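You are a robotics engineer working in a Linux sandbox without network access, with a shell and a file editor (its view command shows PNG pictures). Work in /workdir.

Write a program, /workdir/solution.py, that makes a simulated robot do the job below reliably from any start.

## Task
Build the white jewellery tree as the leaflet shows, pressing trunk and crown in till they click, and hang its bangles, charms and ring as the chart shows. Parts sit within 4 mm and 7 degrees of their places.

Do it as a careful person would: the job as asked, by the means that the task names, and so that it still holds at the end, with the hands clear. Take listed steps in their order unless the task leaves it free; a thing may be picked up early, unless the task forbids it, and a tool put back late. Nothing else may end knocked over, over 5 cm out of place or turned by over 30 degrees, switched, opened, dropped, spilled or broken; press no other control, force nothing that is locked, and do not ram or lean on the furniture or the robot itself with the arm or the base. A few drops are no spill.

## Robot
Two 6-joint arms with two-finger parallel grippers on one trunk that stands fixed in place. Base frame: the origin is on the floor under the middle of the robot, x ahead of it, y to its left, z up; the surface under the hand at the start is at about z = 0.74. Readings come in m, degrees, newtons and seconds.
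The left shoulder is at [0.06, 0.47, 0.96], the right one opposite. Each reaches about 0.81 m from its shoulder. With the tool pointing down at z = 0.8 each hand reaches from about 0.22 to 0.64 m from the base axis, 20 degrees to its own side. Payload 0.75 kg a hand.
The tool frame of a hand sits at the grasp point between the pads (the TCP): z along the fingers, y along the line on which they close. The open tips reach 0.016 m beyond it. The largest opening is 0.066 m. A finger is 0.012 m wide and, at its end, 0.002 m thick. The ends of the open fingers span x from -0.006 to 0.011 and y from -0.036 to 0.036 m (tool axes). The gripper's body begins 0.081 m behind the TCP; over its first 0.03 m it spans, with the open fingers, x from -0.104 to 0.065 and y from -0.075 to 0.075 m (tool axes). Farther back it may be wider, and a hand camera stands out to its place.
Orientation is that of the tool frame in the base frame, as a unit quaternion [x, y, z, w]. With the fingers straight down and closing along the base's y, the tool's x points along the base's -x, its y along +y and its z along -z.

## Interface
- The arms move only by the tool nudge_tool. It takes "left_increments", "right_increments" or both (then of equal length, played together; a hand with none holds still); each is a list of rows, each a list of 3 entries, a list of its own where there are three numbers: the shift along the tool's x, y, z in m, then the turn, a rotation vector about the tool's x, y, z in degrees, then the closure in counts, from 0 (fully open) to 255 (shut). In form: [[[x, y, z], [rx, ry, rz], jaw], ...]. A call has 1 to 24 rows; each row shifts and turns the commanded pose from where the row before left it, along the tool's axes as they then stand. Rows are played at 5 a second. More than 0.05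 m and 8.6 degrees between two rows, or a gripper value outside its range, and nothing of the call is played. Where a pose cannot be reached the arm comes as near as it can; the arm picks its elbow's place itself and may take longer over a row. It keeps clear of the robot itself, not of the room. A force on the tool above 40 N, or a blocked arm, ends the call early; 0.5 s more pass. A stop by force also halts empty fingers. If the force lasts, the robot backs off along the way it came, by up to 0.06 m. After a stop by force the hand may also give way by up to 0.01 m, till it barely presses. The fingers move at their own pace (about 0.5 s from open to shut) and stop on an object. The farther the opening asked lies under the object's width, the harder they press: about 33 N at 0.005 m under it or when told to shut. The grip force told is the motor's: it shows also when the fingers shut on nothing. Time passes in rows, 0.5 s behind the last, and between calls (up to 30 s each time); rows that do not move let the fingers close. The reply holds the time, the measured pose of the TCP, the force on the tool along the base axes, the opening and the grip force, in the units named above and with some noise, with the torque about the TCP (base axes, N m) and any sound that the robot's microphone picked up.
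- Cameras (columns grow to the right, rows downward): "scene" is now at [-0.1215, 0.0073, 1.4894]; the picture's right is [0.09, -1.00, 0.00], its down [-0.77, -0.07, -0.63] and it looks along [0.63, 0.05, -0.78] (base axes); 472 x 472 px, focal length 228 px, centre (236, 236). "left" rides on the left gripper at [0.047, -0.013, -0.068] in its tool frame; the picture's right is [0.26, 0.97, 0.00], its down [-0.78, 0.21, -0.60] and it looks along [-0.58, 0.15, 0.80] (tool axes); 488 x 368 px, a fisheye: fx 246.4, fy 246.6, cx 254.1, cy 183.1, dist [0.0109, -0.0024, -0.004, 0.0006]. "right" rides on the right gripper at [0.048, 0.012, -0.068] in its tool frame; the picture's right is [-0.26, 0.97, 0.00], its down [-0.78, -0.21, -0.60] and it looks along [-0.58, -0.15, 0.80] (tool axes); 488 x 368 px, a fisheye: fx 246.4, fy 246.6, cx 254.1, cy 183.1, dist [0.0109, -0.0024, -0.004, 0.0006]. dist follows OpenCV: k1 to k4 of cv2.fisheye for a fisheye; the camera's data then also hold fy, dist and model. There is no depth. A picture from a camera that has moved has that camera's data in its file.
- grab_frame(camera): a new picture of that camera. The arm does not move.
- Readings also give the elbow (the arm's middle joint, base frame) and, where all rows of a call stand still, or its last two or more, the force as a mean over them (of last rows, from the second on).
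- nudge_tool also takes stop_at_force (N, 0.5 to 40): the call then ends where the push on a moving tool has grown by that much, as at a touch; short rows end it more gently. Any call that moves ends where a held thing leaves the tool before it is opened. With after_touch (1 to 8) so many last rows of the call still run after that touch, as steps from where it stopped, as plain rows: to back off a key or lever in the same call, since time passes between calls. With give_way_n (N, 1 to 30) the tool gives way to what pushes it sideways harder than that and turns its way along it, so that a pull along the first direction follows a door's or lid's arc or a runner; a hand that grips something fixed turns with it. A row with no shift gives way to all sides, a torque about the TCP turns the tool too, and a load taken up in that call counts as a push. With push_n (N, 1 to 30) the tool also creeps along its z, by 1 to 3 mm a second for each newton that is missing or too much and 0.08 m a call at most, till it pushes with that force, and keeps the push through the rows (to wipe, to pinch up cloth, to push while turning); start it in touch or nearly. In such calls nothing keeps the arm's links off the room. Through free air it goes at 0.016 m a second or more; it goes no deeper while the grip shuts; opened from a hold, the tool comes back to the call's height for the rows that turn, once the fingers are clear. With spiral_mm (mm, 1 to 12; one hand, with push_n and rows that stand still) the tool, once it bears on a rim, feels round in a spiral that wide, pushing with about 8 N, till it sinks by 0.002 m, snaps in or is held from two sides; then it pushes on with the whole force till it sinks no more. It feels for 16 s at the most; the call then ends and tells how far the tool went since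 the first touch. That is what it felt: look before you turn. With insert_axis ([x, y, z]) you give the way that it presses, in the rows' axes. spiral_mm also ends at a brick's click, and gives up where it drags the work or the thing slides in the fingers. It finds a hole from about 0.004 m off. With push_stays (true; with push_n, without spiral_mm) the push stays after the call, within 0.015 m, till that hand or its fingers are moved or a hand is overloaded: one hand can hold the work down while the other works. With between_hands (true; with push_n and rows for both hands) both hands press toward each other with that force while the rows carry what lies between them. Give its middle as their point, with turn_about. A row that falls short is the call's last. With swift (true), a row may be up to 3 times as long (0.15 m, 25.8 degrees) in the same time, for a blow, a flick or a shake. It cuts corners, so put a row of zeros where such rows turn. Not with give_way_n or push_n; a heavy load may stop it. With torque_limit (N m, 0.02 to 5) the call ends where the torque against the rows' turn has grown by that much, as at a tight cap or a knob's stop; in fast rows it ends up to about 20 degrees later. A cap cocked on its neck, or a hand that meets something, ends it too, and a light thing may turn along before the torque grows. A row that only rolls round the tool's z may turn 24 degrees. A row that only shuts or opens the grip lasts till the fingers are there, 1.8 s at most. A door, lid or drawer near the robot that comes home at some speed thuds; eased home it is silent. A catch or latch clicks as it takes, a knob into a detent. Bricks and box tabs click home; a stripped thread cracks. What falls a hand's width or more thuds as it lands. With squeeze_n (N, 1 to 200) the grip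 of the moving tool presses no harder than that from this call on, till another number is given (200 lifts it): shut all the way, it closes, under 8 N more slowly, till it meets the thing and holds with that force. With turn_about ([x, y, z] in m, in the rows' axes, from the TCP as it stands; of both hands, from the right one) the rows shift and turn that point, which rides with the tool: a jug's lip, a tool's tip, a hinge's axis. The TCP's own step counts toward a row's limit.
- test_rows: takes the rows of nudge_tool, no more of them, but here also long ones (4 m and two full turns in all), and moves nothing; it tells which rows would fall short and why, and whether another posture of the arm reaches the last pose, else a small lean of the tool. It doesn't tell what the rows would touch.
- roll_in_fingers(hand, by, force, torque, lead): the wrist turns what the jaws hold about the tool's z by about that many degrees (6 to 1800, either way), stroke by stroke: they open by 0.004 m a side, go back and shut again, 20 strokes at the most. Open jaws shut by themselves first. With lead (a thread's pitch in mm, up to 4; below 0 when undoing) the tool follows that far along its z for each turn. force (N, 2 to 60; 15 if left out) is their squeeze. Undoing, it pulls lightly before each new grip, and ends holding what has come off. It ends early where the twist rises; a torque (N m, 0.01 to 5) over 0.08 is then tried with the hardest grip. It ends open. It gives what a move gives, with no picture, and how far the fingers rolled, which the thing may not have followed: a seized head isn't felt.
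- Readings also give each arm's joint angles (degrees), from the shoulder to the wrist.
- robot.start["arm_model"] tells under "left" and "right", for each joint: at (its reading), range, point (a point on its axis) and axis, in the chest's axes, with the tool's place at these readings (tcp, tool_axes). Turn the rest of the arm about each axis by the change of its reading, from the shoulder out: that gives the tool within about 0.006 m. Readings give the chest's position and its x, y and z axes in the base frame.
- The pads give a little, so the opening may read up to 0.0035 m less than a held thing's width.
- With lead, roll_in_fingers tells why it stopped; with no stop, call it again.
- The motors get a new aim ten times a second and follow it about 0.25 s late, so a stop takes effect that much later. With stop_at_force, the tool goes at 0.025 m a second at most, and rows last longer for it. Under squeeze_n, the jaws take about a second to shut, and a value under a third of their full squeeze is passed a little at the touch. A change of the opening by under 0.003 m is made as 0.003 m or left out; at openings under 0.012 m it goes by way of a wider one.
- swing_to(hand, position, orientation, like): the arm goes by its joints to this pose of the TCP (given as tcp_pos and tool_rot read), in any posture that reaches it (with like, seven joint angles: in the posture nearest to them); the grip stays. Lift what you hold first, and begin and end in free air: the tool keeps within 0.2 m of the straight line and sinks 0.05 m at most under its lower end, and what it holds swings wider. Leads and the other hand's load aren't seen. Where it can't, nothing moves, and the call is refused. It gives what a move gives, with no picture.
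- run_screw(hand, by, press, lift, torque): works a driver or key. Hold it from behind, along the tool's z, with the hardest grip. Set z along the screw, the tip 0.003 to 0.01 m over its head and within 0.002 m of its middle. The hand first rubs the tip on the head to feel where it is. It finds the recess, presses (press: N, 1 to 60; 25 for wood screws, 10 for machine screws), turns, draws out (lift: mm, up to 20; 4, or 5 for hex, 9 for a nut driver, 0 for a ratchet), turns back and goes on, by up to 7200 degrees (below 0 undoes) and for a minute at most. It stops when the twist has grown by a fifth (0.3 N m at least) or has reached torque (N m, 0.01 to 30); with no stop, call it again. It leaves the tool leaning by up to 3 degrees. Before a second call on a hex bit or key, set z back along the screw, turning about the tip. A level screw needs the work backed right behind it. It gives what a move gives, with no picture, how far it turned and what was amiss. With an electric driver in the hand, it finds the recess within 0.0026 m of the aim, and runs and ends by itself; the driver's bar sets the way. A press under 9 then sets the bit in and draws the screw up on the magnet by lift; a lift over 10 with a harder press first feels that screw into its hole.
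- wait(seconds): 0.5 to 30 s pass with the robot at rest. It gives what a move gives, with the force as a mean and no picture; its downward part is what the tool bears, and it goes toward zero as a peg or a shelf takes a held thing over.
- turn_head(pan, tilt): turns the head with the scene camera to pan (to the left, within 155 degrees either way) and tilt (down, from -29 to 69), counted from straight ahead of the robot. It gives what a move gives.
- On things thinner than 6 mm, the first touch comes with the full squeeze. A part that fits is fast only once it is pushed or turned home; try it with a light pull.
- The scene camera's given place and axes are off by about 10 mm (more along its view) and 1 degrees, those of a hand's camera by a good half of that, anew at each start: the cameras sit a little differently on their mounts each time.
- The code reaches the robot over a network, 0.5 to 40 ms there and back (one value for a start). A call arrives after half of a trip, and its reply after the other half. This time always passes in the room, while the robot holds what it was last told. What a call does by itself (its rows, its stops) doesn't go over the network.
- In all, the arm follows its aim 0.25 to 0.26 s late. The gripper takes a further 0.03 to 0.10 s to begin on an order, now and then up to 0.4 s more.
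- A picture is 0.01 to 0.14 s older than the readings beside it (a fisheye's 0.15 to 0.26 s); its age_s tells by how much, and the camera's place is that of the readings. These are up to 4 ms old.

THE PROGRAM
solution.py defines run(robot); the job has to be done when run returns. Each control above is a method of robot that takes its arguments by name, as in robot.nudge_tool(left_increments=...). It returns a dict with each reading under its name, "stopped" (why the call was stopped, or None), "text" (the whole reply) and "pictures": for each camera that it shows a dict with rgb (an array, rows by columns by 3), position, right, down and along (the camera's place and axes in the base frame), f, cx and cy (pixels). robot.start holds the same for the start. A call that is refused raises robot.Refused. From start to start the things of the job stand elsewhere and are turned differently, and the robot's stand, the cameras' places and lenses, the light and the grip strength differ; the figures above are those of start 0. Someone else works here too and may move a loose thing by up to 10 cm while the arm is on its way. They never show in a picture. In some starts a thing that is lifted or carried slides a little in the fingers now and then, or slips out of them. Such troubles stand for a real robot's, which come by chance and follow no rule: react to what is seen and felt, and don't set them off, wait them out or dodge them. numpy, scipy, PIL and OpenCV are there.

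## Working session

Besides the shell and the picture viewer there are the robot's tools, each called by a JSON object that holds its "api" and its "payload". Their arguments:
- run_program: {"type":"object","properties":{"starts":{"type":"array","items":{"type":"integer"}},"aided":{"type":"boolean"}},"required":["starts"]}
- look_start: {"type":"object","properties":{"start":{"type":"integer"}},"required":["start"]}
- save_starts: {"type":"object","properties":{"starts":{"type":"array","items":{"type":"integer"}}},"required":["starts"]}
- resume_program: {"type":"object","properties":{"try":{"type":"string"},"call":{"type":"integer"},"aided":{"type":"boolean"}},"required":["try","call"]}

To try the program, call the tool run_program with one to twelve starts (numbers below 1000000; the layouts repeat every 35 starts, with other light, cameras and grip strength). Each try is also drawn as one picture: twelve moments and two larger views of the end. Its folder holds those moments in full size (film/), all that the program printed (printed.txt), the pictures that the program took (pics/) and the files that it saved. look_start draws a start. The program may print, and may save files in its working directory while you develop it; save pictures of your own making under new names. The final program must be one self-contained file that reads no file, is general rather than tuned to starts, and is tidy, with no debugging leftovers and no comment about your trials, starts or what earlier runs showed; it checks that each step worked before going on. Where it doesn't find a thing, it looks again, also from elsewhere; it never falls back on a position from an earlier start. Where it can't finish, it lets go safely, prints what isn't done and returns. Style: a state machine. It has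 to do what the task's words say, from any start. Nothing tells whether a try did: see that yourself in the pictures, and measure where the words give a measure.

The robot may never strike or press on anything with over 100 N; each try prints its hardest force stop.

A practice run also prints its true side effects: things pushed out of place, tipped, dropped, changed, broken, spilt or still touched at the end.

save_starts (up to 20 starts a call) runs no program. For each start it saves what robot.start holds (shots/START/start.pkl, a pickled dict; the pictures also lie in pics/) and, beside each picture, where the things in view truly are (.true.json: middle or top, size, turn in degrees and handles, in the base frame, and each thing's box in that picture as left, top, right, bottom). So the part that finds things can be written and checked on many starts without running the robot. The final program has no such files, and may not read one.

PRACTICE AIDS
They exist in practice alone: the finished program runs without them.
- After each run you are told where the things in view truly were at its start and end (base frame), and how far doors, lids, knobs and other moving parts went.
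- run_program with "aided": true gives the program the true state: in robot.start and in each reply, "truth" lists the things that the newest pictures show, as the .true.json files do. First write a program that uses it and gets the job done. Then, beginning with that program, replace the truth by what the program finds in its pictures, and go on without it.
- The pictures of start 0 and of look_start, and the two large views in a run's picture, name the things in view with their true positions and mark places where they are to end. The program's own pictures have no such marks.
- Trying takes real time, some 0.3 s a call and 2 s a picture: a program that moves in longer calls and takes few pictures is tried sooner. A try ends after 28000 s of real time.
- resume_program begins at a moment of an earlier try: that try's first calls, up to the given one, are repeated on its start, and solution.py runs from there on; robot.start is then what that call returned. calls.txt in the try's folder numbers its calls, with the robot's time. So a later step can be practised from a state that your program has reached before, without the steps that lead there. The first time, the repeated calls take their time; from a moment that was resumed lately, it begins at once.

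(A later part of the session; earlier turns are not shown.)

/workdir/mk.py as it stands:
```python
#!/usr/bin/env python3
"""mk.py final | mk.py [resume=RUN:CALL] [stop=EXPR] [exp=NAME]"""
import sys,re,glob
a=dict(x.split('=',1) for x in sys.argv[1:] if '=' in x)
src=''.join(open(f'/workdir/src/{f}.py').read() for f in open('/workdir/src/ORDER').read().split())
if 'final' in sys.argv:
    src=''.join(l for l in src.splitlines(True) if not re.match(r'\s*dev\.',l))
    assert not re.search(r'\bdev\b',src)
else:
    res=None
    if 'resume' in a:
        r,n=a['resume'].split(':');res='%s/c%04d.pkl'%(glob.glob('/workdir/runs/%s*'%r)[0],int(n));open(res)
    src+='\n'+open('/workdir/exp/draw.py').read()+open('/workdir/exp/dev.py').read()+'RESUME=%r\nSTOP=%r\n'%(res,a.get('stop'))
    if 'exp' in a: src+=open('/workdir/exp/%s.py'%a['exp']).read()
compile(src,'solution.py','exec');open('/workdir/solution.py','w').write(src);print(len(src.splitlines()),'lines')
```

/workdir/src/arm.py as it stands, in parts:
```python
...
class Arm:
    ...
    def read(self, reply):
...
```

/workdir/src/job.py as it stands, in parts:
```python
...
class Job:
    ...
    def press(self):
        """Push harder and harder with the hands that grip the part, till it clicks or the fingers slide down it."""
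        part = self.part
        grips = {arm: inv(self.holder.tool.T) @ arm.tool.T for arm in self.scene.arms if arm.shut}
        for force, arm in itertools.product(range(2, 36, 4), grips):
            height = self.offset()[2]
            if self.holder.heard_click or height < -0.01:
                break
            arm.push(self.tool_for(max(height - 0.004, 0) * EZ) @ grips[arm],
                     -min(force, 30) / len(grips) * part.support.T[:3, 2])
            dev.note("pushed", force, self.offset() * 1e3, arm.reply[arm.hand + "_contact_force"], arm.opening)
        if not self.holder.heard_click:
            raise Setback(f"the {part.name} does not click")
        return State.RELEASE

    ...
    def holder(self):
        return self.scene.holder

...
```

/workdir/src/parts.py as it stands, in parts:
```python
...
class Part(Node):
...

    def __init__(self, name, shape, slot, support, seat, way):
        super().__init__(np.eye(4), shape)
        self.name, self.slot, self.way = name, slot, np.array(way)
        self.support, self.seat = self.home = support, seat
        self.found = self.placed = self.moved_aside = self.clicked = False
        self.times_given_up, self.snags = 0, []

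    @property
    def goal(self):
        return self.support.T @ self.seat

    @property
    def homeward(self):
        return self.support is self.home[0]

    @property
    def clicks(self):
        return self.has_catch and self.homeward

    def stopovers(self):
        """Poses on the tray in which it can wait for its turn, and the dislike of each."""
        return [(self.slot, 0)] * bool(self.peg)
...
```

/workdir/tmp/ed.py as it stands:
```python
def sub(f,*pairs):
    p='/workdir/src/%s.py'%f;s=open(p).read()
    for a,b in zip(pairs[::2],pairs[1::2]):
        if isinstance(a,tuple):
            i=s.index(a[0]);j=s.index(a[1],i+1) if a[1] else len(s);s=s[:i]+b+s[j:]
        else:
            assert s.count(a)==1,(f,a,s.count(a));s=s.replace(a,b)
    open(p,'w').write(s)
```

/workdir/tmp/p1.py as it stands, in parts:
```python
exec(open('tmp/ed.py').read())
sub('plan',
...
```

```bash
cd /workdir; for s in 117 107; do echo "### $s"; grep -E "pushed|snap|SETBACK|===== (PRESS|REGRIP|RELEASE)|VERIFY .*True|stopped| grip " runs/033_start$s/out.txt | cut -c1-140; done
```

```text
### 117
  76  171.7 grip right 0.0199 0.022 33.4 [-1.24 -0.39 13.25]
 105  204.3 ===== PRESS long trunk wall 267 cpu 46 mem 227
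 107  206.6 pushed 2 [-0.86 -0.66  1.95] [-2.8, -5.7, 4.3] 0.0204
 108  207.5 pushed 6 [-0.13 -0.28 -0.44] [-2.7, -6.2, 12.9] 0.0206
 109  208.4 pushed 10 [-0.45 -0.06 -3.22] [0.9, 0.2, 15.1] 0.0206
 110  209.3 pushed 14 [-0.49  0.02 -3.21] [3.3, 0.8, 19.6] 0.0206
 111  210.2 pushed 18 [-0.44  0.14 -3.42] [-2.5, -2.7, 25.9] 0.0206
 112  211.2 pushed 22 [-0.47  0.15 -3.43] [-0.1, -5.4, 31.3] 0.0206
 113  212.1 pushed 26 [-0.47  0.   -3.55] [0.5, -4.2, 34.8] 0.0206
 114  213.0 REPLY {'stopped': 'stopped in row 2 (right hand): the force on the tool passed its limit at 47 N (the readings are from after th
 117  215.8 SETBACK PRESS stopped in row 2 (right hand): the force on the tool passed its limit at 47 N (the readings are from after the sto
 118  217.2 ===== RELEASE long trunk wall 293 cpu 46 mem 227
 125  223.6 VERIFY long trunk True True [0.67 0.36 1.03] [ 0.61  0.33  1.03  0.12 -0.23  1.15]
 125  223.6 ===== REGRIP long trunk wall 301 cpu 46 mem 227
 140  258.8 grip left 0.0199 0.022 33.0 [ 0.27 -1.03 12.94]
 149  269.4 grip right 0.0202 0.022 33.4 [-0.33  1.26 80.05]
 149  269.4 ===== PRESS long trunk wall 364 cpu 57 mem 227
 152  272.6 pushed 2 [ 1.02 -0.88  1.54] [-4.1, 4.7, 8.1] 0.0199
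 153  273.5 pushed 2 [ 1.03 -0.56  1.46] [-3.9, -2.5, 5.4] 0.0202
 154  274.4 pushed 6 [ 1.11 -0.57  1.46] [-4.5, 5.1, 7.8] 0.0199
 155  275.4 pushed 6 [ 1.05 -0.14  1.4 ] [-3.0, -2.5, 7.8] 0.0202
 156  276.3 pushed 10 [ 1.12 -0.15  1.33] [-2.7, 4.2, 9.9] 0.0199
 157  277.2 REPLY {'heard': 'snap', 'stops so far': '1, the hardest at 47 N'}
 157  277.2 pushed 10 [ 1.19 -0.43  0.05] [3.8, 0.1, 9.1] 0.0202
 161  281.3 ===== RELEASE long trunk wall 392 cpu 57 mem 227
 173  294.4 VERIFY long trunk True True [ 0.47 -0.19  0.39] [ 0.43 -0.17  0.39 -0.07 -0.18 -0.36]
 180  329.5 grip right 0.0185 0.02054 33.7 [ 0.04  0.39 29.98]
 212  372.3 ===== PRESS medium trunk wall 545 cpu 92 mem 227
 214  375.3 pushed 2 [-0.26 -0.72 -2.05] [8.7, 6.2, 9.3] 0.0189
 215  376.2 pushed 6 [-0.19 -0.51 -2.91] [5.4, 4.2, 12.3] 0.0189
 216  377.2 pushed 10 [-0.82 -1.18 -5.26] [7.4, 5.8, 12.2] 0.0189
 217  378.7 pushed 14 [ -1.17  -2.75 -10.62] [3.4, 2.4, 13.1] 0.0189
 219  380.8 SETBACK PRESS the medium trunk does not click
 220  382.1 ===== RELEASE medium trunk wall 571 cpu 93 mem 227
 227  388.5 VERIFY medium trunk True True [ 0.19 -0.87  0.91] [ 0.18 -0.72  0.91 -0.56 -0.05 -0.99]
 227  388.5 ===== REGRIP medium trunk wall 581 cpu 93 mem 227
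 237  414.0 grip left 0.0187 0.02054 33.5 [ 0.1  -1.3  65.55]
 248  434.8 grip right 0.0183 0.02054 32.5 [ 0.63  1.31 13.61]
 248  434.8 ===== PRESS medium trunk wall 686 cpu 105 mem 227
 251  438.0 pushed 2 [1.02 0.13 1.03] [-4.0, 3.0, 4.9] 0.0187
 252  438.9 pushed 2 [1.1  0.24 0.68] [-2.1, -3.1, 5.8] 0.0183
 253  439.9 pushed 6 [1.23 0.48 0.67] [-2.3, 3.0, 6.6] 0.0187
 254  440.8 pushed 6 [1.32 0.46 0.68] [-2.4, -0.6, 9.0] 0.0183
 255  441.8 pushed 10 [1.31 0.44 0.59] [-6.1, 3.6, 8.0] 0.0187
 256  442.7 pushed 10 [1.3  0.51 0.59] [-1.5, 0.1, 10.9] 0.0183
 257  443.6 pushed 14 [1.33 0.39 0.48] [2.7, -0.6, 11.4] 0.0187
 258  444.6 REPLY {'heard': 'snap', 'stops so far': '1, the hardest at 47 N'}
 258  444.6 pushed 14 [ 1.16  0.11 -0.66] [-6.9, -5.1, 15.0] 0.0183
 262  448.6 ===== RELEASE medium trunk wall 736 cpu 105 mem 227
 274  461.8 VERIFY medium trunk True True [ 0.76  1.41 -0.17] [ 0.78  1.42 -0.17 -0.03  0.08 -0.82]
 282  501.1 grip right 0.0168 0.019 33.1 [-0.07 -0.75 37.37]
 326  552.3 ===== PRESS short trunk wall 935 cpu 136 mem 227
 328  554.7 pushed 2 [ 0.52 -0.21  1.44] [-10.0, -7.9, -2.8] 0.0172
 329  555.6 pushed 6 [ 0.67 -0.3  -0.87] [5.0, 4.9, 13.6] 0.0174
 330  557.0 pushed 10 [ -1.14  -3.38 -11.58] [-1.5, -0.6, 5.5] 0.0176
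 332  559.1 SETBACK PRESS the short trunk does not click
 333  560.4 ===== RELEASE short trunk wall 964 cpu 136 mem 227
 340  567.6 VERIFY short trunk True True [ 0.36 -0.18  1.28] [ 0.34 -0.19  1.28  0.04 -0.07 -1.31]
 340  567.6 ===== REGRIP short trunk wall 978 cpu 136 mem 227
 351  587.0 grip left 0.0174 0.019 32.9 [ 1.   -0.82 50.25]
 359  600.4 grip right 0.0168 0.019 32.6 [-0.53  1.4  14.  ]
 359  600.4 ===== PRESS short trunk wall 1054 cpu 144 mem 227
 362  603.6 pushed 2 [ 0.43 -1.2   2.95] [-1.8, 1.5, 4.6] 0.0174
 363  604.5 pushed 2 [ 0.65 -0.96  0.86] [-10.6, -4.5, 4.4] 0.0168
 364  605.4 pushed 6 [ 0.7  -0.87  0.62] [-2.4, 4.2, 4.0] 0.0174
 365  606.3 pushed 6 [ 0.75 -0.72  0.49] [-7.2, -3.6, 8.0] 0.0168
 366  607.3 pushed 10 [ 0.43 -0.54  0.2 ] [-4.0, 8.2, 5.2] 0.0172
 367  608.2 pushed 10 [ 0.71 -0.51  0.22] [-6.9, -3.3, 8.8] 0.0168
 368  609.1 pushed 14 [ 0.93 -0.6  -0.09] [0.9, -1.9, 10.4] 0.0172
 369  610.1 REPLY {'heard': 'snap', 'stops so far': '1, the hardest at 47 N'}
 369  610.1 pushed 14 [ 0.89 -0.67 -0.88] [2.1, 1.0, 11.8] 0.0168
 373  614.2 ===== RELEASE short trunk wall 1107 cpu 144 mem 227
 385  626.7 VERIFY short trunk True True [ 0.39  0.88 -0.03] [ 0.2   0.82 -0.03  0.24 -0.75 -1.3 ]
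 395  668.0 grip right 0.016 0.016800000000000002 32.9 [ 0.32  0.68 21.7 ]
 440  721.7 ===== PRESS crown wall 1332 cpu 180 mem 228
 442  725.1 pushed 2 [-0.73 -0.36 -2.52] [6.6, 5.8, 11.3] 0.0168
 443  726.0 pushed 6 [-0.32 -0.28 -4.44] [1.1, -0.3, 9.3] 0.0166
 444  727.0 pushed 10 [-1.38 -1.1  -7.65] [7.1, 6.1, 14.8] 0.0168
 445  727.9 pushed 14 [ -1.42  -1.4  -10.24] [-6.5, -5.6, 8.8] 0.017
 447  730.0 SETBACK PRESS the crown does not click
 448  731.3 ===== RELEASE crown wall 1370 cpu 180 mem 228
 455  738.5 VERIFY crown True True [-0.73 -1.8   1.84] [-0.63 -1.79  1.84 -0.04  0.4   1.35]
 455  738.5 ===== REGRIP crown wall 1391 cpu 181 mem 199
 461  751.9 grip left 0.016 0.016800000000000002 32.8 [ 0.65 -1.35 23.  ]
 470  766.1 grip right 0.0063 0.007 32.7 [ 0.73  1.07 59.25]
 470  766.1 ===== PRESS crown wall 1486 cpu 188 mem 244
 473  769.3 pushed 2 [ 0.07 -1.18  3.47] [-4.8, 5.9, 3.4] 0.016
 474  770.2 pushed 2 [-0.14 -1.87  1.7 ] [-3.4, -3.3, 0.7] 0.0063
 475  771.1 pushed 6 [ 0.03 -1.98  1.36] [-3.3, 4.0, 6.3] 0.016
 476  772.0 pushed 6 [ 0.4  -1.85  1.35] [-1.6, -1.7, 4.0] 0.0063
 477  773.0 pushed 10 [ 0.54 -1.96  1.36] [0.8, 1.0, 8.6] 0.016
 478  773.9 pushed 10 [ 0.5  -2.11  0.85] [-1.3, -1.4, 5.6] 0.0063
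 479  774.8 REPLY {'heard': 'snap', 'stops so far': '1, the hardest at 47 N'}
 479  774.8 pushed 14 [ 0.15 -2.12 -0.03] [-3.7, 3.7, 9.8] 0.016
 483  779.0 ===== RELEASE crown wall 1542 cpu 188 mem 244
 495  791.6 VERIFY crown True True [ 0.69 -0.84  0.36] [ 0.62 -0.92  0.36  0.31 -0.28  2.09]
### 107
  85  211.0 grip left 0.0202 0.022 33.9 [ 2.16  0.2  82.05]
 120  252.9 ===== PRESS long trunk wall 328 cpu 65 mem 246
 122  255.1 pushed 2 [-0.6  -0.34  0.84] [-9.0, 15.5, 5.1] 0.0205
 123  256.0 pushed 6 [ 0.   -0.16  0.82] [-2.9, 4.4, 9.9] 0.0205
 124  257.4 pushed 10 [-2.29 -0.02 -7.67] [4.2, -6.9, 9.9] 0.0211
 125  258.3 pushed 14 [ -7.11   0.35 -19.88] [-2.0, 3.3, 9.8] 0.0211
 127  260.8 SETBACK PRESS the long trunk does not click
 128  262.1 ===== RELEASE long trunk wall 358 cpu 65 mem 246
 135  268.4 VERIFY long trunk True True [0.24 0.15 1.02] [ 0.2   0.11  1.02  0.2  -0.14 -2.05]
 135  268.4 ===== REGRIP long trunk wall 368 cpu 66 mem 246
 143  285.4 grip left 0.02 0.022 32.9 [ 0.18 -1.29 80.05]
 153  299.4 grip right 0.02 0.022 33.0 [ 1.19  0.51 13.25]
 153  299.4 ===== PRESS long trunk wall 433 cpu 70 mem 246
 156  302.6 pushed 2 [0.28 0.41 1.28] [-10.8, 6.2, 4.9] 0.0202
 157  303.5 pushed 2 [0.24 0.49 0.91] [0.5, -0.2, 5.4] 0.0198
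 158  304.4 pushed 6 [0.32 0.24 0.65] [5.0, -3.1, 6.8] 0.02
 159  305.3 pushed 6 [0.41 0.33 0.53] [1.4, -0.7, 6.3] 0.0198
 160  306.3 pushed 10 [0.5  0.29 0.45] [-11.3, 6.6, 7.9] 0.02
 161  307.2 pushed 10 [0.49 0.25 0.11] [-1.7, -3.0, 10.4] 0.02
 162  308.1 pushed 14 [0.48 0.19 0.01] [-13.2, 9.5, 12.4] 0.0202
 163  309.0 REPLY {'heard': 'snap'}
 163  309.0 pushed 14 [ 0.33  0.11 -0.78] [8.4, 6.8, 9.3] 0.02
 167  313.0 ===== RELEASE long trunk wall 485 cpu 70 mem 246
 179  325.7 VERIFY long trunk True True [ 0.8   0.09 -0.24] [ 0.7   0.07 -0.24  0.1  -0.4  -1.5 ]
 196  380.2 grip right 0.0115 0.0125 32.8 [ 0.27 -1.03 27.94]
 241  433.0 ===== RELEASE spur wall 716 cpu 108 mem 246
 248  439.7 VERIFY spur True True [-0.19 -0.93  0.41] [-0.21 -0.99  0.41  0.25 -0.08 -0.  ]
 264  497.8 grip right 0.0155 0.0162 33.0 [-15.52 -36.38  51.8 ]
 284  532.3 grip left 0.0185 0.02054 32.8 [ 0.13 -1.29 65.55]
 314  582.0 ===== PRESS medium trunk wall 972 cpu 147 mem 246
 316  584.3 pushed 2 [-0.46  0.79  0.87] [-8.0, 6.8, 5.0] 0.0191
 317  585.2 REPLY {'heard': 'snap'}
 317  585.2 pushed 6 [ 0.03  0.5  -0.42] [-9.6, 6.2, 9.8] 0.0191
 319  587.2 ===== RELEASE medium trunk wall 999 cpu 147 mem 246
 326  593.5 VERIFY medium trunk True True [ 0.2  -0.05 -0.25] [ 0.26  0.04 -0.25 -0.38  0.23  0.56]
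 349  663.4 grip right 0.0173 0.019 33.1 [ 2.23  0.94 51.62]
 381  702.6 ===== PRESS short trunk wall 1196 cpu 183 mem 259
 383  704.8 pushed 2 [1.69 0.06 0.58] [4.3, 5.6, 7.8] 0.0176
 384  705.7 pushed 6 [ 1.1  -0.11 -1.04] [3.0, 5.0, 11.2] 0.0178
 385  706.6 pushed 10 [-0.52 -0.51 -7.52] [2.2, 1.7, 11.3] 0.0178
 386  707.5 pushed 14 [ -0.64  -0.59 -18.58] [-1.2, -1.2, 10.6] 0.0178
 388  709.5 SETBACK PRESS the short trunk does not click
 389  710.8 ===== RELEASE short trunk wall 1232 cpu 183 mem 259
 396  717.1 VERIFY short trunk True True [-0.03 -0.28  1.11] [ 0.04 -0.16  1.1  -0.49  0.28 -1.75]
 396  717.1 ===== REGRIP short trunk wall 1246 cpu 183 mem 259
 403  734.0 grip left 0.0167 0.019 30.4 [ 0.65 -1.29 14.39]
 411  742.3 grip right 0.0169 0.019 33.0 [ 1.3   0.5  51.77]
 411  742.3 ===== PRESS short trunk wall 1306 cpu 188 mem 259
 414  745.4 pushed 2 [ 0.17 -0.05  0.87] [-2.3, 2.3, 4.7] 0.0167
 415  746.3 pushed 2 [0.54 0.28 0.33] [-6.4, -6.8, 3.4] 0.0169
 416  747.2 pushed 6 [0.43 0.06 0.1 ] [-2.2, 2.3, 7.6] 0.0167
 417  748.1 pushed 6 [ 0.85  0.15 -0.11] [1.1, 1.3, 8.6] 0.0169
 418  749.0 pushed 10 [ 0.6   0.25 -0.55] [-4.7, 4.4, 10.4] 0.0167
 419  749.9 pushed 10 [ 1.15  0.46 -0.44] [-1.2, 0.3, 8.6] 0.0167
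 420  750.8 REPLY {'heard': 'snap'}
 420  750.8 pushed 14 [ 1.42  0.16 -1.23] [-3.2, 2.4, 12.5] 0.0167
 424  754.8 ===== RELEASE short trunk wall 1368 cpu 188 mem 259
 436  767.3 VERIFY short trunk True True [ 0.66  0.29 -0.18] [ 0.54  0.22 -0.18  0.29 -0.49 -1.32]
 456  813.1 grip right 0.0158 0.016800000000000002 32.6 [-2.41  0.11 23.65]
 489  864.6 ===== PRESS crown wall 1548 cpu 212 mem 212
 491  867.5 pushed 2 [-0.31 -0.02  1.66] [-3.2, -6.9, 4.0] 0.0164
 492  868.4 pushed 6 [ 0.75 -0.05  0.45] [4.0, 7.3, 11.4] 0.0166
 493  869.8 pushed 10 [ -0.24   0.18 -15.65] [4.8, 10.3, 13.3] 0.0167
 495  871.8 SETBACK PRESS the crown does not click
 496  873.1 ===== RELEASE crown wall 1578 cpu 212 mem 212
 503  880.2 VERIFY crown True True [-0.48  0.05  2.19] [-0.44  0.15  2.19 -0.4   0.15 -0.18]
 503  880.2 ===== REGRIP crown wall 1591 cpu 213 mem 212
 511  902.4 grip left 0.016 0.016800000000000002 32.8 [ 0.26 -1.48 23.  ]
 523  919.2 grip right 0.0063 0.007 32.8 [ 0.74  1.07 59.25]
 523  919.2 ===== PRESS crown wall 1659 cpu 218 mem 212
 526  922.4 pushed 2 [0.26 0.8  1.96] [-1.6, 0.5, 4.5] 0.0158
 527  923.2 pushed 2 [0.12 0.48 0.7 ] [-10.5, -7.4, 0.2] 0.0063
 528  924.2 pushed 6 [0.21 0.37 0.32] [0.1, 1.1, 5.5] 0.016
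 529  925.1 pushed 6 [ 0.02  0.34 -0.38] [-2.5, -3.8, 5.5] 0.0063
 530  926.0 REPLY {'heard': 'snap'}
 530  926.0 pushed 10 [ 0.32  0.49 -0.92] [0.6, -0.1, 7.8] 0.016
 534  930.0 ===== RELEASE crown wall 1694 cpu 218 mem 212
 546  942.5 VERIFY crown True True [0.03 0.92 0.34] [-0.06  1.14  0.34 -0.87 -0.36 -0.65]
```

```bash
cd /workdir; export OMP_NUM_THREADS=1 OPENBLAS_NUM_THREADS=1; cat > tmp/e.py <<'E'
exec(open('tmp/ed.py').read())
sub('job',
"if self.holder.heard_click or height < -0.01:","if self.holder.heard_click or height < -0.01 or arm.borne > 29:",
"till it clicks or the fingers slide down it.","till it clicks or they slide or bear hard.")
sub('arm',
'''    @property
    def shut(self):''','''    @property
    def borne(self):
        """The force (N) with which the tool bears down."""
        return self.reply[self.hand + "_contact_force"][2]

    @property
    def shut(self):''')
E
python3 tmp/e.py; for s in 113 120; do echo "### $s"; n=$(grep -n "SETBACK INSERT" runs/033_start$s/out.txt | head -1 | cut -d: -f1); sed -n "$((n-110)),$((n))p" runs/033_start$s/out.txt | grep -E " at \[|=====|locate (medium|short)" | cut -c1-170 | tail -28; done
```

```text
### 113
 239  427.8 locate medium trunk blur 1.5 share 0.71 w 203 True  [ 0.78 -0.25 -0.   -0.   -0.15 -0.23] [0.2  0.1  0.05 0.13 0.21 0.16] | 0.71/68
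 239  427.8 at [ 0.71 -0.74 13.82] tilt 0.6 3.6 0.0
 242  430.1 locate medium trunk blur 1.5 share 0.70 w 206 True  [ 1.06 -0.61  0.02 -0.33 -0.36 -0.34] [0.19 0.1  0.05 0.13 0.2  0.16] | 0.71/67
 242  430.1 at [ 0.6  -2.16 13.85] tilt 0.9 5.1 0.0
 246  432.1 locate medium trunk blur 1.5 share 0.71 w 196 True  [ 0.87 -0.77  0.02 -0.5  -0.23 -0.44] [0.2  0.11 0.05 0.13 0.2  0.17] | 0.74/70
 246  432.1 at [ 0.54  0.52 18.71] tilt 0.7 -4.4 0.0
 249  433.2 locate medium trunk blur 1.5 share 0.70 w 197 True  [ 0.16 -0.53  0.03 -0.27  0.46 -0.5 ] [0.19 0.11 0.05 0.13 0.2  0.17] | 0.74/71
 249  433.2 at [-0.16  0.65 18.66] tilt 0.5 -4.1 0.0
 252  434.4 locate medium trunk blur 1.5 share 0.71 w 197 True  [ 0.46 -0.62  0.04 -0.31  0.19 -0.45] [0.19 0.11 0.05 0.13 0.2  0.17] | 0.68/68
 252  434.4 at [-0.6   0.72 16.33] tilt 1.2 -4.5 0.0
 255  435.5 locate medium trunk blur 1.5 share 0.72 w 203 True  [ 1.   -0.7   0.02 -0.39 -0.32 -0.41] [0.19 0.1  0.05 0.12 0.2  0.16] | 0.70/66
 255  435.5 at [ 0.33 -0.12 13.57] tilt 0.8 2.8 0.0
 258  437.8 locate medium trunk blur 1.5 share 0.70 w 203 True  [ 0.54 -0.58 -0.01 -0.31  0.1  -0.41] [0.19 0.11 0.05 0.13 0.2  0.16] | 0.70/66
 258  437.8 at [ 0.88 -0.06 13.42] tilt 0.6 4.0 0.0
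 261  440.1 locate medium trunk blur 1.5 share 0.71 w 203 True  [ 0.54 -0.54 -0.01 -0.3   0.08 -0.57] [0.19 0.11 0.05 0.13 0.2  0.16] | 0.70/66
 261  440.1 at [ 1.08  0.21 13.21] tilt 0.6 5.5 0.0
 264  442.4 locate medium trunk blur 1.5 share 0.71 w 203 True  [ 0.49 -0.54  0.   -0.29  0.14 -0.55] [0.19 0.11 0.05 0.13 0.2  0.16] | 0.71/66
 264  442.4 at [ 0.89  0.24 13.22] tilt 0.5 3.8 1.0
 267  444.7 locate medium trunk blur 1.6 share 0.69 w 203 True  [ 0.58 -0.57  0.02 -0.28  0.07 -0.5 ] [0.2  0.11 0.05 0.13 0.2  0.17] | 0.72/63
 267  444.7 at [ 0.55 -1.54 13.13] tilt 2.6 3.7 0.0
 270  447.0 locate medium trunk blur 1.5 share 0.71 w 199 True  [ 1.22 -0.96  0.   -0.63 -0.49 -0.93] [0.21 0.11 0.05 0.13 0.22 0.17] | 0.67/65
 270  447.0 at [-1.09  1.51 12.96] tilt 2.3 -2.5 0.0
 273  449.3 locate medium trunk blur 1.5 share 0.68 w 200 True  [ 1.33 -0.72 -0.   -0.35 -0.52 -1.29] [0.21 0.11 0.05 0.13 0.22 0.17] | 0.69/64
 273  449.3 at [-1.08  1.96 12.77] tilt 4.5 2.8 0.0
 276  451.8 locate medium trunk blur 1.4 share 0.71 w 203 True  [ 3.16 -1.38 -0.08 -0.94 -2.18 -3.21] [0.21 0.11 0.05 0.14 0.22 0.18] | 0.68/66
 276  451.8 at [-0.09  2.61 12.04] tilt 6.1 -2.2 0.0
 279  454.1 locate medium trunk blur 1.5 share 0.68 w 207 True  [ 0.94 -0.61 -0.21 -0.28 -0.26 -3.25] [0.22 0.11 0.05 0.13 0.23 0.18] | 0.69/65
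 279  454.1 at [-0.54  1.32 12.77] tilt 1.8 3.8 0.0
### 120
 242  430.9 ===== INSPECT short trunk wall 499 cpu 51 mem 246
 248  442.3 locate short trunk blur 5.8 share 0.60 w 231 True  [-0.87 -0.41 -0.03 -0.34  1.11  0.15] [0.15 0.05 0.05 0.09 0.21 0.14] |
 248  442.3 ===== BRING short trunk wall 513 cpu 52 mem 246
 252  451.9 ===== INSERT short trunk wall 525 cpu 53 mem 246
 254  451.9 locate short trunk blur 1.7 share 0.66 w 200 True  [ 0.58  0.17 -0.    0.24 -0.6   0.29] [0.17 0.05 0.05 0.09 0.23 0.14] | 0.54/49
 254  451.9 at [ 0.41 -1.51 23.92] tilt 0.9 -1.3 0.0
 258  453.9 locate short trunk blur 1.7 share 0.67 w 201 True  [ 0.01 -0.07 -0.01 -0.05  0.17  0.38] [0.17 0.05 0.05 0.09 0.23 0.14] | 0.50/48
 258  453.9 at [-0.19 -1.16 18.23] tilt 0.9 2.8 0.0
 261  455.1 locate short trunk blur 1.7 share 0.67 w 197 True  [ 0.21 -0.01 -0.01  0.03 -0.12  0.31] [0.17 0.05 0.05 0.09 0.22 0.14] | 0.54/48
 261  455.1 at [ 0.31 -1.95 15.78] tilt 0.9 2.0 0.0
 264  456.2 locate short trunk blur 1.7 share 0.67 w 196 True  [ 0.15 -0.05  0.02  0.01 -0.16  0.28] [0.16 0.05 0.05 0.09 0.22 0.14] | 0.54/49
 264  456.2 at [-0.22 -0.91 13.57] tilt 0.6 2.9 0.0
 267  458.6 locate short trunk blur 1.7 share 0.67 w 196 True  [ 0.01 -0.08  0.   -0.01 -0.01  0.26] [0.16 0.05 0.05 0.09 0.22 0.14] | 0.55/48
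 267  458.6 at [ 0.86 -0.14 13.84] tilt 0.4 3.9 0.0
 270  460.9 locate short trunk blur 1.7 share 0.68 w 196 True  [ 0.01 -0.04  0.01  0.01  0.06  0.32] [0.16 0.05 0.05 0.09 0.21 0.14] | 0.55/50
 270  460.9 at [ 0.95 -0.11 13.74] tilt 0.5 4.0 1.0
 273  463.3 locate short trunk blur 1.7 share 0.67 w 197 True  [ 0.09 -0.01  0.    0.05 -0.07  0.27] [0.16 0.05 0.05 0.09 0.22 0.14] | 0.51/49
 273  463.3 at [ 0.85 -0.67 13.26] tilt 1.0 3.8 0.0
 276  465.6 locate short trunk blur 1.7 share 0.68 w 193 True  [ 0.25  0.2  -0.03  0.26 -0.12  0.54] [0.17 0.05 0.05 0.09 0.23 0.14] | 0.53/52
 276  465.6 at [-0.26 -2.51 10.7 ] tilt 2.9 -3.8 0.0
 279  466.8 locate short trunk blur 1.7 share 0.67 w 196 True  [ 0.23  0.15 -0.    0.24 -0.17  0.49] [0.16 0.05 0.05 0.09 0.22 0.14] | 0.54/49
 279  466.8 at [ 0.23 -2.04 12.61] tilt 1.4 4.0 0.0
 282  469.1 locate short trunk blur 1.7 share 0.68 w 196 True  [ 0.97  0.63  0.06  0.81 -1.16  0.64] [0.16 0.05 0.05 0.09 0.22 0.14] | 0.54/50
 282  469.1 at [ 0.58 -1.23 12.98] tilt 1.4 4.3 0.0
 285  471.5 locate short trunk blur 1.7 share 0.66 w 203 True  [ 0.32  0.38  0.07  0.57 -0.38  0.76] [0.16 0.05 0.06 0.09 0.21 0.14] | 0.52/50
 285  471.5 at [-0.23 -2.36 12.4 ] tilt 5.0 -4.4 0.0
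 288  473.9 locate short trunk blur 1.8 share 0.66 w 197 True  [-0.24  0.19  0.09  0.32  0.24  0.74] [0.16 0.05 0.06 0.09 0.22 0.14] | 0.52/52
 288  473.9 at [ 0.51  0.25 13.75] tilt 3.4 3.4 0.0
```

```bash
cd /workdir; sed -n 258,312p runs/032_start141/out.txt | grep -v "locate camera" | cut -c1-200; echo; sed -n 655,672p runs/032_start140/out.txt | grep -v "locate camera"| cut -c1-200; echo; sed -n 1325,1365p runs/032_start140/out.txt | grep -v "locate camera"| cut -c1-200
```

```text
 147  276.4 locate spur blur 4.4 share 0.58 w 183 True  [-0.78 -0.95  0.42 -0.61  0.29  1.35] [0.12 0.09 0.11 0.2  0.28 2.62] |
 147  276.4 ===== PICK spur wall 478 cpu 52 mem 230
 147  276.4 plan left (5.6, 0) 0.0 [-115.   130.    26.2] [ 0.  0. 40.]
 151  287.7 stay left [  34.97   53.92   60.54  -10.42   18.23 -165.43] [ 0.11 -0.15  0.76 -0.84 -0.01  1.07] [1. 1. 1.] [ 0.15 -0.36  0.11] miss 4.6
 152  287.7 locate spur blur 1.8 share 0.65 w 46 True STRAY from 0.28 [ 4.37 -1.39 -3.64 -0.78  0.57 -0.15] [ 0.37  0.37  1.25  0.57  0.52 11.22] |
 153  289.9 travel left [  35.29   62.65   47.54   -8.27   23.36 -167.16] [ 0.09 -0.04  0.19 -1.04 -0.53  0.96] [ 1.  1. -1.] [ 0.15 -0.39 -0.97] miss 1.0
 154  289.9 locate spur blur 2.3 share 0.62 w 46 True  [-4.43  2.09  0.98 -0.1  -0.65  0.  ] [ 0.33  0.25  0.91  0.46  0.36 11.27] |
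 155  291.3 travel left [  34.38   68.84   37.82   -5.41   26.38 -170.21] [-0.06  0.01 -0.61  0.14  0.15 -0.36] [-1.  1. -1.] [-0.15 -0.4  -0.99] miss 4.5
 156  292.2 settle left [-2.08  0.75 -3.83  0.12  0.26  0.04] step [0.05 0.18 0.  ] got [-0.03  0.12 -0.2 ] lead [ 0.2  -0.34 -0.17 -0.32 -0.06  0.43] [1. 0. 0.]
 157  293.2 settle left [-1.25  0.09 -2.3   0.02 -0.05 -0.01] step [0.07 0.13 0.  ] got [ 0.02 -0.03  0.02] lead [ 0.24 -0.24 -0.2  -0.15  0.13  0.18] [1. 1. 0.]
 158  294.1 settle left [-1.12 -0.05 -2.3  -0.03 -0.07 -0.05] step [0.06 0.15 0.  ] got [ 0.08 -0.14 -1.02] lead [ 0.17  0.04  0.82 -0.1  -0.78 -0.  ] [0. 2. 0.]
 159  295.1 settle left [-2.28  1.63 -9.3   0.05  0.   -0.11] step [-0.01  0.67  0.  ] got [-0.01  0.13  0.7 ] lead [ 0.17  0.44  0.12  0.02 -0.17  0.02] [0. 3. 0.]
 160  296.1 settle left [ 0.19 -0.21 -2.44 -0.32 -0.36 -0.02] step [-0.01  0.28  0.  ] got [ 0.05 -0.09 -0.34] lead [ 0.1   0.42  0.46  0.24 -0.76 -0.17] [0. 4. 0.]
 161  297.0 
 161  297.0 SETBACK PICK the left arm is held up
 161  297.0 ===== RECOVER spur wall 504 cpu 55 mem 230
 162  299.4 travel left [  35.12   53.89   61.2   -11.48   18.16 -163.95] [-0.01  0.17 -0.42  0.89  0.74 -0.85] [ 1. -1.  1.] [ 0.15 -3.1   0.11] miss 1.2
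 163  300.3 ===== FIND spur wall 507 cpu 55 mem 230
 163  300.3 vantage left 5.3
 167  306.9 stay left [  24.53   55.62   57.83 -128.73  -38.07    6.74] [-0.06  0.09 -0.01 -0.26 -0.03 -0.01] [-1.  1. -1.] [-0.15 -0.35 -0.93] miss 1.8
 169  309.1 vantage left 5.8
 173  317.3 stay left [ 40.11  54.42  61.75 -43.45  27.01 119.68] [-0.09 -0.56  0.47 -0.05 -0.29  0.13] [ 1. -1.  1.] [ 0.15 -3.07  0.12] miss 3.8
 174  317.3 vantage left 7.2
 175  322.5 stay left [ 32.34  52.08  61.86   5.09  19.04 -36.64] [-0.05  0.08 -0.28 -0.49  0.36  0.43] [-1.  1. -1.] [-0.15 -0.36 -0.96] miss 1.1
 176  322.5 locate spur blur 4.5 share 0.60 w 183 True  [ 0.52 -0.35  2.36  0.71  0.09  0.82] [0.11 0.11 0.1  0.24 0.24 3.23] |
 176  322.5 ===== PICK spur wall 525 cpu 56 mem 230
 176  322.5 plan left (6.7, 0) 0.0 [-115.   130.    26.2] [ 0.  0. 40.]
 177  329.7 stay left [ 23.83  56.65  63.72  82.17  27.03 -98.39] [-0.18  0.04 -0.25 -1.35  0.16  1.  ] [-1.  1.  1.] [-0.15 -0.36  0.12] miss 2.1
 178  329.7 locate spur blur 1.9 share 0.57 w 72 True  [ 0.36  0.73 -0.27  0.24  0.57 -0.25] [0.61 0.38 0.39 0.45 0.61 2.93] |
 179  331.7 travel left [ 25.35  63.67  52.05  73.97  26.82 -88.71] [-0.12  0.74 -1.11 -0.56  0.18  0.32] [ 1.  1. -1.] [ 0.15 -0.38 -0.96] miss 3.0
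 180  332.6 settle left [-2.38 -0.16  1.88 -0.03  0.13  0.08] step [-0.34  0.    0.  ] got [-0.45 -0.   -0.02] lead [ 0.02 -1.12  0.17  0.82 -0.18 -0.5 ] [0. 0. 0.]
 181  332.6 locate spur blur 2.5 share 0.61 w 85 True  [ 0.32 -0.29 -0.12 -0.21  0.45 -3.19] [0.54 0.33 0.37 0.44 0.46 2.01] |
 182  334.1 travel left [ 25.57  71.34  37.83  63.72  31.97 -78.34] [-0.   -2.26  2.58  2.5  -0.97 -3.14] [ 1.  1. -1.] [ 0.15 -0.4  -0.98] miss 14.2
 183  335.1 
 183  335.1 SETBACK PICK the left arm is held up
 183  335.1 ===== RECOVER spur wall 540 cpu 60 mem 230
 184  337.4 travel left [ 23.61  56.79  63.24  80.75  27.45 -97.22] [-0.13 -0.12  0.04 -0.64  0.24  0.32] [-1. -1.  1.] [-0.15 -3.09  0.12] miss 1.3
 185  338.4 ===== FIND spur wall 542 cpu 61 mem 230
 185  338.4 vantage left 5.0
 186  342.0 stay left [  26.28   56.69   51.39   36.25   35.51 -127.16] [-0.03 -0.62  0.13 -0.24 -0.28 -0.02] [ 1.  0. -1.] [ 0.15 -1.76 -0.96] miss 6.9
 188  343.4 vantage left 5.9
 189  348.7 stay left [31.42 46.69 64.13  7.1  30.5  37.53] [ 0.02  0.03  0.26  0.23  0.19 -0.32] [ 1. -1.  1.] [ 0.15 -3.01  0.11] miss 3.2
 190  348.7 vantage left 6.9
 191  352.2 stay left [ 39.99  55.78  56.27 -31.97  32.72 135.58] [-0.07  0.11  0.31  0.2  -0.04  0.04] [-1.  1.  1.] [-0.15 -0.36  0.11] miss 4.0
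 192  352.2 locate spur blur 4.2 share 0.60 w 170 True  [-0.36 -0.15  0.53  0.72 -0.85 -1.25] [0.09 0.12 0.12 0.26 0.22 2.83] |

 387  575.9 settle left [-1.2   2.39 -0.17 -0.4  -1.25  0.44] step [-0.2  0.   0. ] got [-0.16 -0.   -0.03] lead [-0.2  -0.04 -2.04  0.19  0.89  0.25] [0. 1. 0.]
 388  576.9 settle left [-0.6   1.34 -0.31 -0.41 -1.33  0.72] step [-0.  0.  0.] got [-0.01  0.   -0.01] lead [-0.18 -0.04 -2.03 -0.05  0.75  0.45] [0. 1. 0.]
 389  577.8 settle left [-0.77  1.24 -0.3  -0.41 -1.32  0.72] step [0.01 0.   0.  ] got [-0.03  0.01  0.04] lead [-0.14 -0.06 -2.07  0.02  0.74  0.54] [0. 1. 0.]
 391  577.8 locate crown blur 1.8 share 0.63 w 211 True  [-0.04  0.15  0.1  -0.04  0.03  2.61] [0.09 0.12 0.11 0.09 0.13 0.15] | 0.69/124
 391  577.8 slid [ 0.1   0.07 -0.19 -1.29  4.4  -2.27]
 391  577.8 at [ 1.97 -0.38 17.77] tilt 2.2 3.2 1.0
 392  579.0 settle left [-1.94  0.51  0.24 -0.5  -1.05  0.68] step [-0.08  0.    0.  ] got [-0.01  0.01  0.01] lead [-0.22 -0.07 -2.08  0.32  0.75  0.65] [1. 1. 0.]
 393  579.9 settle left [-2.02  0.41  0.42 -0.51 -1.06  0.67] step [-0.12  0.    0.  ] got [-0.03 -0.01  0.37] lead [-0.27 -0.06 -2.45  0.42  1.09  0.61] [2. 1. 0.]
 394  580.9 settle left [-1.91  1.05  1.99 -0.43 -1.18  0.58] step [ 0.5  -2.48  3.95] got [ 0.5  -2.52  4.92] lead [ 0.08 -2.29 -1.23  0.6   0.43  0.25] [0. 0. 0.]
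 395  581.8 settle left [ 2.5  -4.03  6.64 -0.98 -0.84  0.13] step [ 0.03 -0.88  0.72] got [ 0.04 -1.63  2.75] lead [ 0.14 -1.94 -1.91  0.7   0.97  0.28] [0. 0. 0.]
 396  582.7 settle left [ 2.02 -3.88  5.11 -0.52 -0.26 -0.1 ] step [-0.02 -0.32  0.  ] got [ 0.01 -1.05 -0.04] lead [-0.14 -1.94 -1.87  0.42  0.55 -0.07] [1. 0. 0.]
 397  583.6 
 397  583.6 SETBACK INSERT the left arm is held up
 397  583.6 ===== RECOVER crown wall 1094 cpu 103 mem 239
 399  586.3 travel left [ 41.52  31.52  42.85  14.67  82.27 -37.55] [ 0.1  -0.85  1.73 -0.15 -1.17 -0.43] [ 1.  1. -1.] [ 0.15 -0.26 -0.92] miss 1.7
 400  587.2 ===== INSPECT crown wall 1104 cpu 103 mem 239

 810 1175.2 ===== RELEASE short right bough wall 2145 cpu 197 mem 239
 813 1180.3 travel right [  26.27   53.21   62.93  104.27   87.85 -106.67] [ 0.01  0.15 -0.14 -0.24 -0.22  0.38] [-1. -1.  1.] [-0.15 -2.88  0.14] miss 2.0
 814 1182.1 travel right [  23.09   53.2    64.45  102.86   90.98 -107.43] [ 0.01  0.1  -0.23 -0.06 -0.25  0.35] [-1. -1.  1.] [-0.15 -2.85  0.15] miss 1.2
 815 1183.0 ===== VERIFY short right bough wall 2159 cpu 198 mem 239
 817 1183.0 locate short right bough blur 6.4 share 0.57 w 169 True  [-0.2   0.38  0.46 -1.71 -0.07 -0.83] [0.28 0.24 0.25 0.23 0.43 0.21] |
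 817 1183.0 VERIFY short right bough True True [0.15 0.12 0.47] [-0.2   0.38  0.46 -1.71 -0.07 -0.83]
 817 1183.0 ===== CHOOSE short right bough wall 2161 cpu 198 mem 239
 817 1183.0 ===== PICK short left bough wall 2161 cpu 198 mem 239
 817 1183.0 plan left (5.2, 0) 0.0 home [ 0.  0. 40.]
 819 1198.5 stay left [  40.43   30.33  129.96 -129.7    49.59 -144.23] [ 0.21 -0.16  0.16 -0.1   0.04  0.04] [ 1.  1. -1.] [ 0.15 -0.13 -0.62] miss 1.8
 820 1198.5 locate short left bough blur 2.0 share 0.50 w 85 True  [-0.07 -0.6   0.07 -0.2  -0.27  0.28] [0.76 0.28 0.36 0.35 0.88 0.62] |
 821 1200.5 travel left [  37.62   34.67  124.78 -132.18   48.49 -144.01] [-0.12 -0.    0.04 -0.3  -0.08  0.43] [-1.  1. -1.] [-0.15 -0.15 -0.63] miss 0.4
 822 1200.5 locate short left bough blur 2.5 share 0.39 w 94 True  [ 0.29 -0.09  0.17 -0.43 -0.6  -0.38] [0.6  0.25 0.3  0.31 0.82 0.54] |
 823 1202.0 travel left [  35.53   37.67  121.43 -135.27   48.24 -142.83] [ 0.04 -0.08 -0.03  0.38 -0.11  0.04] [-1.  1. -1.] [-0.15 -0.17 -0.64] miss 0.4
 824 1203.5 grip left 0.0084 0.008 32.9 [-1.34 10.93 22.21]
 824 1203.5 ===== DRAW short left bough wall 2186 cpu 204 mem 239
 825 1204.6 settle left [0. 0. 5. 0. 0. 0.] step [ 0.2  -0.94  0.  ] got [ 0.1  -0.29  0.02] lead [ 0.24 -2.79 -0.21  0.72 -0.13  0.27] [0. 0. 0.]
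 825 1204.6 drawn [-1.08  0.45  0.07] 0.9 [5.2, -2.4, -8.6]
 826 1206.7 settle left [ 1.84 -0.77  5.   -0.46 -0.27  0.11] step [-0.07 -0.6   0.  ] got [ 0.03 -0.12  0.03] lead [-0.19 -2.77 -0.24  0.29  0.07  0.58] [1. 1. 0.]
 826 1206.7 drawn [-1.6   0.39  0.05] 0.9 [2.6, -3.8, -8.5]
 827 1208.8 settle left [ 2.72 -0.67  5.   -0.41 -0.39  0.07] step [-0.2  -0.46  0.  ] got [-0.07 -0.06  0.06] lead [-0.33 -2.84 -0.3  -0.09  0.29  0.93] [1. 2. 0.]
 827 1208.8 drawn [-1.65  0.35  0.17] 1.0 [3.9, -4.4, -10.0]
 828 1210.9 settle left [ 2.8  -0.59  5.   -0.41 -0.4   0.15] step [-0.19 -0.42  0.  ] got [-0.15 -0.06  0.16] lead [-0.23 -2.95 -0.46  0.14  0.46  0.69] [0. 3. 0.]
 828 1210.9 drawn [-1.58  0.12  0.48] 0.8 [3.4, -3.9, -9.6]
 829 1213.1 settle left [ 2.68 -0.21  5.   -0.23 -0.36  0.28] step [-0.14 -0.42  0.  ] got [-0.03 -0.04  0.05] lead [-0.26 -3.12 -0.51 -0.05  0.61  0.79] [1. 4. 0.]
 829 1213.1 drawn [-1.56  0.21  0.73] 0.8 [0.9, -2.7, -11.8]
 830 1215.2 settle left [ 2.65 -0.35  5.   -0.2  -0.34  0.3 ] step [-0.13 -0.42  0.  ] got [-0.05 -0.06  0.06] lead [-0.26 -3.25 -0.57 -0.08  0.73  0.75] [1. 5. 0.]
 830 1215.2 drawn [-1.5   0.14  1.08] 0.8 [0.8, -3.4, -11.3]
 831 1217.3 settle left [ 2.55 -0.23  5.   -0.14 -0.32  0.33] step [-0.1  -0.43  0.  ] got [ 0.   -0.05  0.05] lead [-0.29 -3.42 -0.62 -0.28  0.79  0.88] [2. 6. 0.]
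 831 1217.3 drawn [-1.65  0.48  1.22] 0.8 [0.5, -2.5, -12.9]
 833 1219.9 travel left [  37.02   33.89  125.37 -134.32   49.24 -141.99] [ 0.2   0.07  0.14  0.23 -0.1   0.17] [ 1. -1.  1.] [ 0.15 -2.22  0.2 ] miss 2.4
 834 1221.7 travel left [  40.9    30.75  130.43 -131.12   51.5  -141.28] [ 0.1   0.14 -0.02  0.31 -0.28 -0.04] [ 1. -1.  1.] [ 0.15 -2.11  0.21] miss 2.3
 835 1222.6 
 835 1222.6 SETBACK DRAW the short left bough does not come out
 835 1222.6 ===== RECOVER short left bough wall 2247 cpu 204 mem 239
 835 1222.6 ===== FIND short left bough wall 2247 cpu 204 mem 239
 835 1222.6 vantage left 3.8
```

```bash
cd /workdir; diff tmp/src_032/job.py src/job.py; ./mk.py final; awk 'length>120{print FILENAME": "FNR}' solution.py; python3 -m pyflakes solution.py 2>&1 | head; grep -n "#" solution.py | grep -v "^[0-9]*:# --" | head -60
```

```text
6c6
<                            "RELEASE VERIFY RECOVER PUT_BACK SET_DOWN REVIEW FINISH END")
---
>                            "RELEASE VERIFY REGRIP RECOVER PUT_BACK SET_DOWN REVIEW FINISH END")
20a21
>     REGRIP              take a part that has not clicked with both hands, to press it again
47,48c48,50
<         undone = [part.name for part in self.scene.parts if not part.placed]
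<         print("Not in place: " + ", ".join(undone) if undone else "The tree is built and hung.")
---
>         undone = [f"the {part.name} {'has not clicked' if part.placed else 'is not in place'}"
>                   for part in self.scene.parts if not part.placed or part.clicks and not part.clicked]
>         print("Not done: " + "; ".join(undone) if undone else "The tree is built and hung.")
123c125,126
<             return State.PICK if part.found else State.SURVEY
---
>             there = part.found and part.homeward and not self.early and part.sits()
>             return State.VERIFY if there else State.PICK if part.found else State.SURVEY
229c232
<         arm.heard_click, arm.way_out, heights, tip = False, [arm.tool.T], [], -part.peg * EZ
---
>         arm.way_out, heights, tip = [arm.tool.T], [], -part.peg * EZ
256,260c259,267
<         part, arm = self.part, self.holder
<         for force in range(2, 36, 4):
<             if arm.heard_click:
<                 return State.RELEASE
<             arm.push(self.tool_for(max(self.offset()[2] - 0.004, 0) * EZ), -min(force, 30) * part.support.T[:3, 2])
---
>         """Push harder and harder with the hands that grip the part, till it clicks or they slide or bear hard."""
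>         part = self.part
>         grips = {arm: inv(self.holder.tool.T) @ arm.tool.T for arm in self.scene.arms if arm.shut}
>         for force, arm in itertools.product(range(2, 36, 4), grips):
>             height = self.offset()[2]
>             if self.holder.heard_click or height < -0.01 or arm.borne > 29:
>                 break
>             arm.push(self.tool_for(max(height - 0.004, 0) * EZ) @ grips[arm],
>                      -min(force, 30) / len(grips) * part.support.T[:3, 2])
262,264c269
<         arm.rest()
<         self.check_approach()
<         if self.offset()[2] > 0.0008:
---
>         if not self.holder.heard_click:
267a273,282
>     def regrip(self):
>         """Take the part with both hands where it stands, for a catch that is too stiff for the grip of one."""
>         grasps = self.planner(0.001).both_grasps() or self.planner(0.003).both_grasps()
>         if not grasps:
>             raise Setback(f"there is no room for both hands on the {self.part.name}")
>         for arm, grasp, q in grasps:
>             self.take(arm, grasp, q)
>         self.turn = inv(self.part.goal) @ self.part.T
>         return State.PRESS
> 
281a297,300
>         if arm.other.shut:
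>             arm.other.rest()
>             self.let_go(arm.other)
>         arm.other.withdraw()
282a302,303
>         part.local = shifted(part.local, max((part.seat - part.local)[2, 3], 0) * EZ)
>         part.clicked = part.clicks and arm.heard_click
284,285c305
<         turns = self.turn @ part.symmetries
<         part.local = part.seat @ turns[np.trace(turns, axis1=1, axis2=2).argmax()]
---
>         part.tie_to_support(part.goal @ self.turn)
294a315
>             scene.misfits += 3 * part.clicked
295a317,320
>         if part.homeward:
>             part.tie_to_support(part.T)
>         if part.clicks and not part.clicked and self.setbacks < MOST_SETBACKS - 2:
>             return State.REGRIP
303a329,331
>         for arm in scene.arms:
>             if arm.heard_fall:
>                 arm.heard_fall, self.shaken, scene.misfits = False, True, 3
311a340,341
>         if self.holder and self.failed in (State.PRESS, State.REGRIP):
>             return State.RELEASE
315c345
<             if arm.jaw == 255 and not arm.held:
---
>             if arm.shut and not arm.held:
318,319d347
<             if arm.heard_fall:
<                 arm.heard_fall, self.shaken, scene.misfits = False, True, 3
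413a442
>         arm.heard_click = self.part.clicked = False
3005 lines
python3.13: No module named pyflakes
502:# Hue and its spread in degrees, and the least saturation.
768:# Length, radius, turn of the arms, half sides of the peg and of the socket; long to short.
773:# Each bough's stem, and how far out its dip lies; all boughs are alike from their dips on.
786:# Place and half side of the wooden holders for the trunks, the crown and the spur.
789:# The mouths (m) of the holders that are wide enough for the square pegs.
792:# Width and height of the leaflet and of the chart, and the way that they lean.
794:# Angles by which a hoop may hang askew on its branch, and the dislike of each.
921:# The tool's pose in the part's frame, and the middle and the axis of the stretch that is pinched.
1274:    # What the readings mean
1340:    # Moving
1755:    # Looking
2556:    # Getting to know the table
2596:    # One part after the other
2816:    # When something has gone wrong, and at the end
2898:    # Steps that the states share
```

```bash
cd /workdir; cp solution.py tmp/final_034.py; rm -rf tmp/src_034; cp -r src tmp/src_034; rm -f runs/033_*/*.npy runs/031_*/*.npy
```

```text
(no output)
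```

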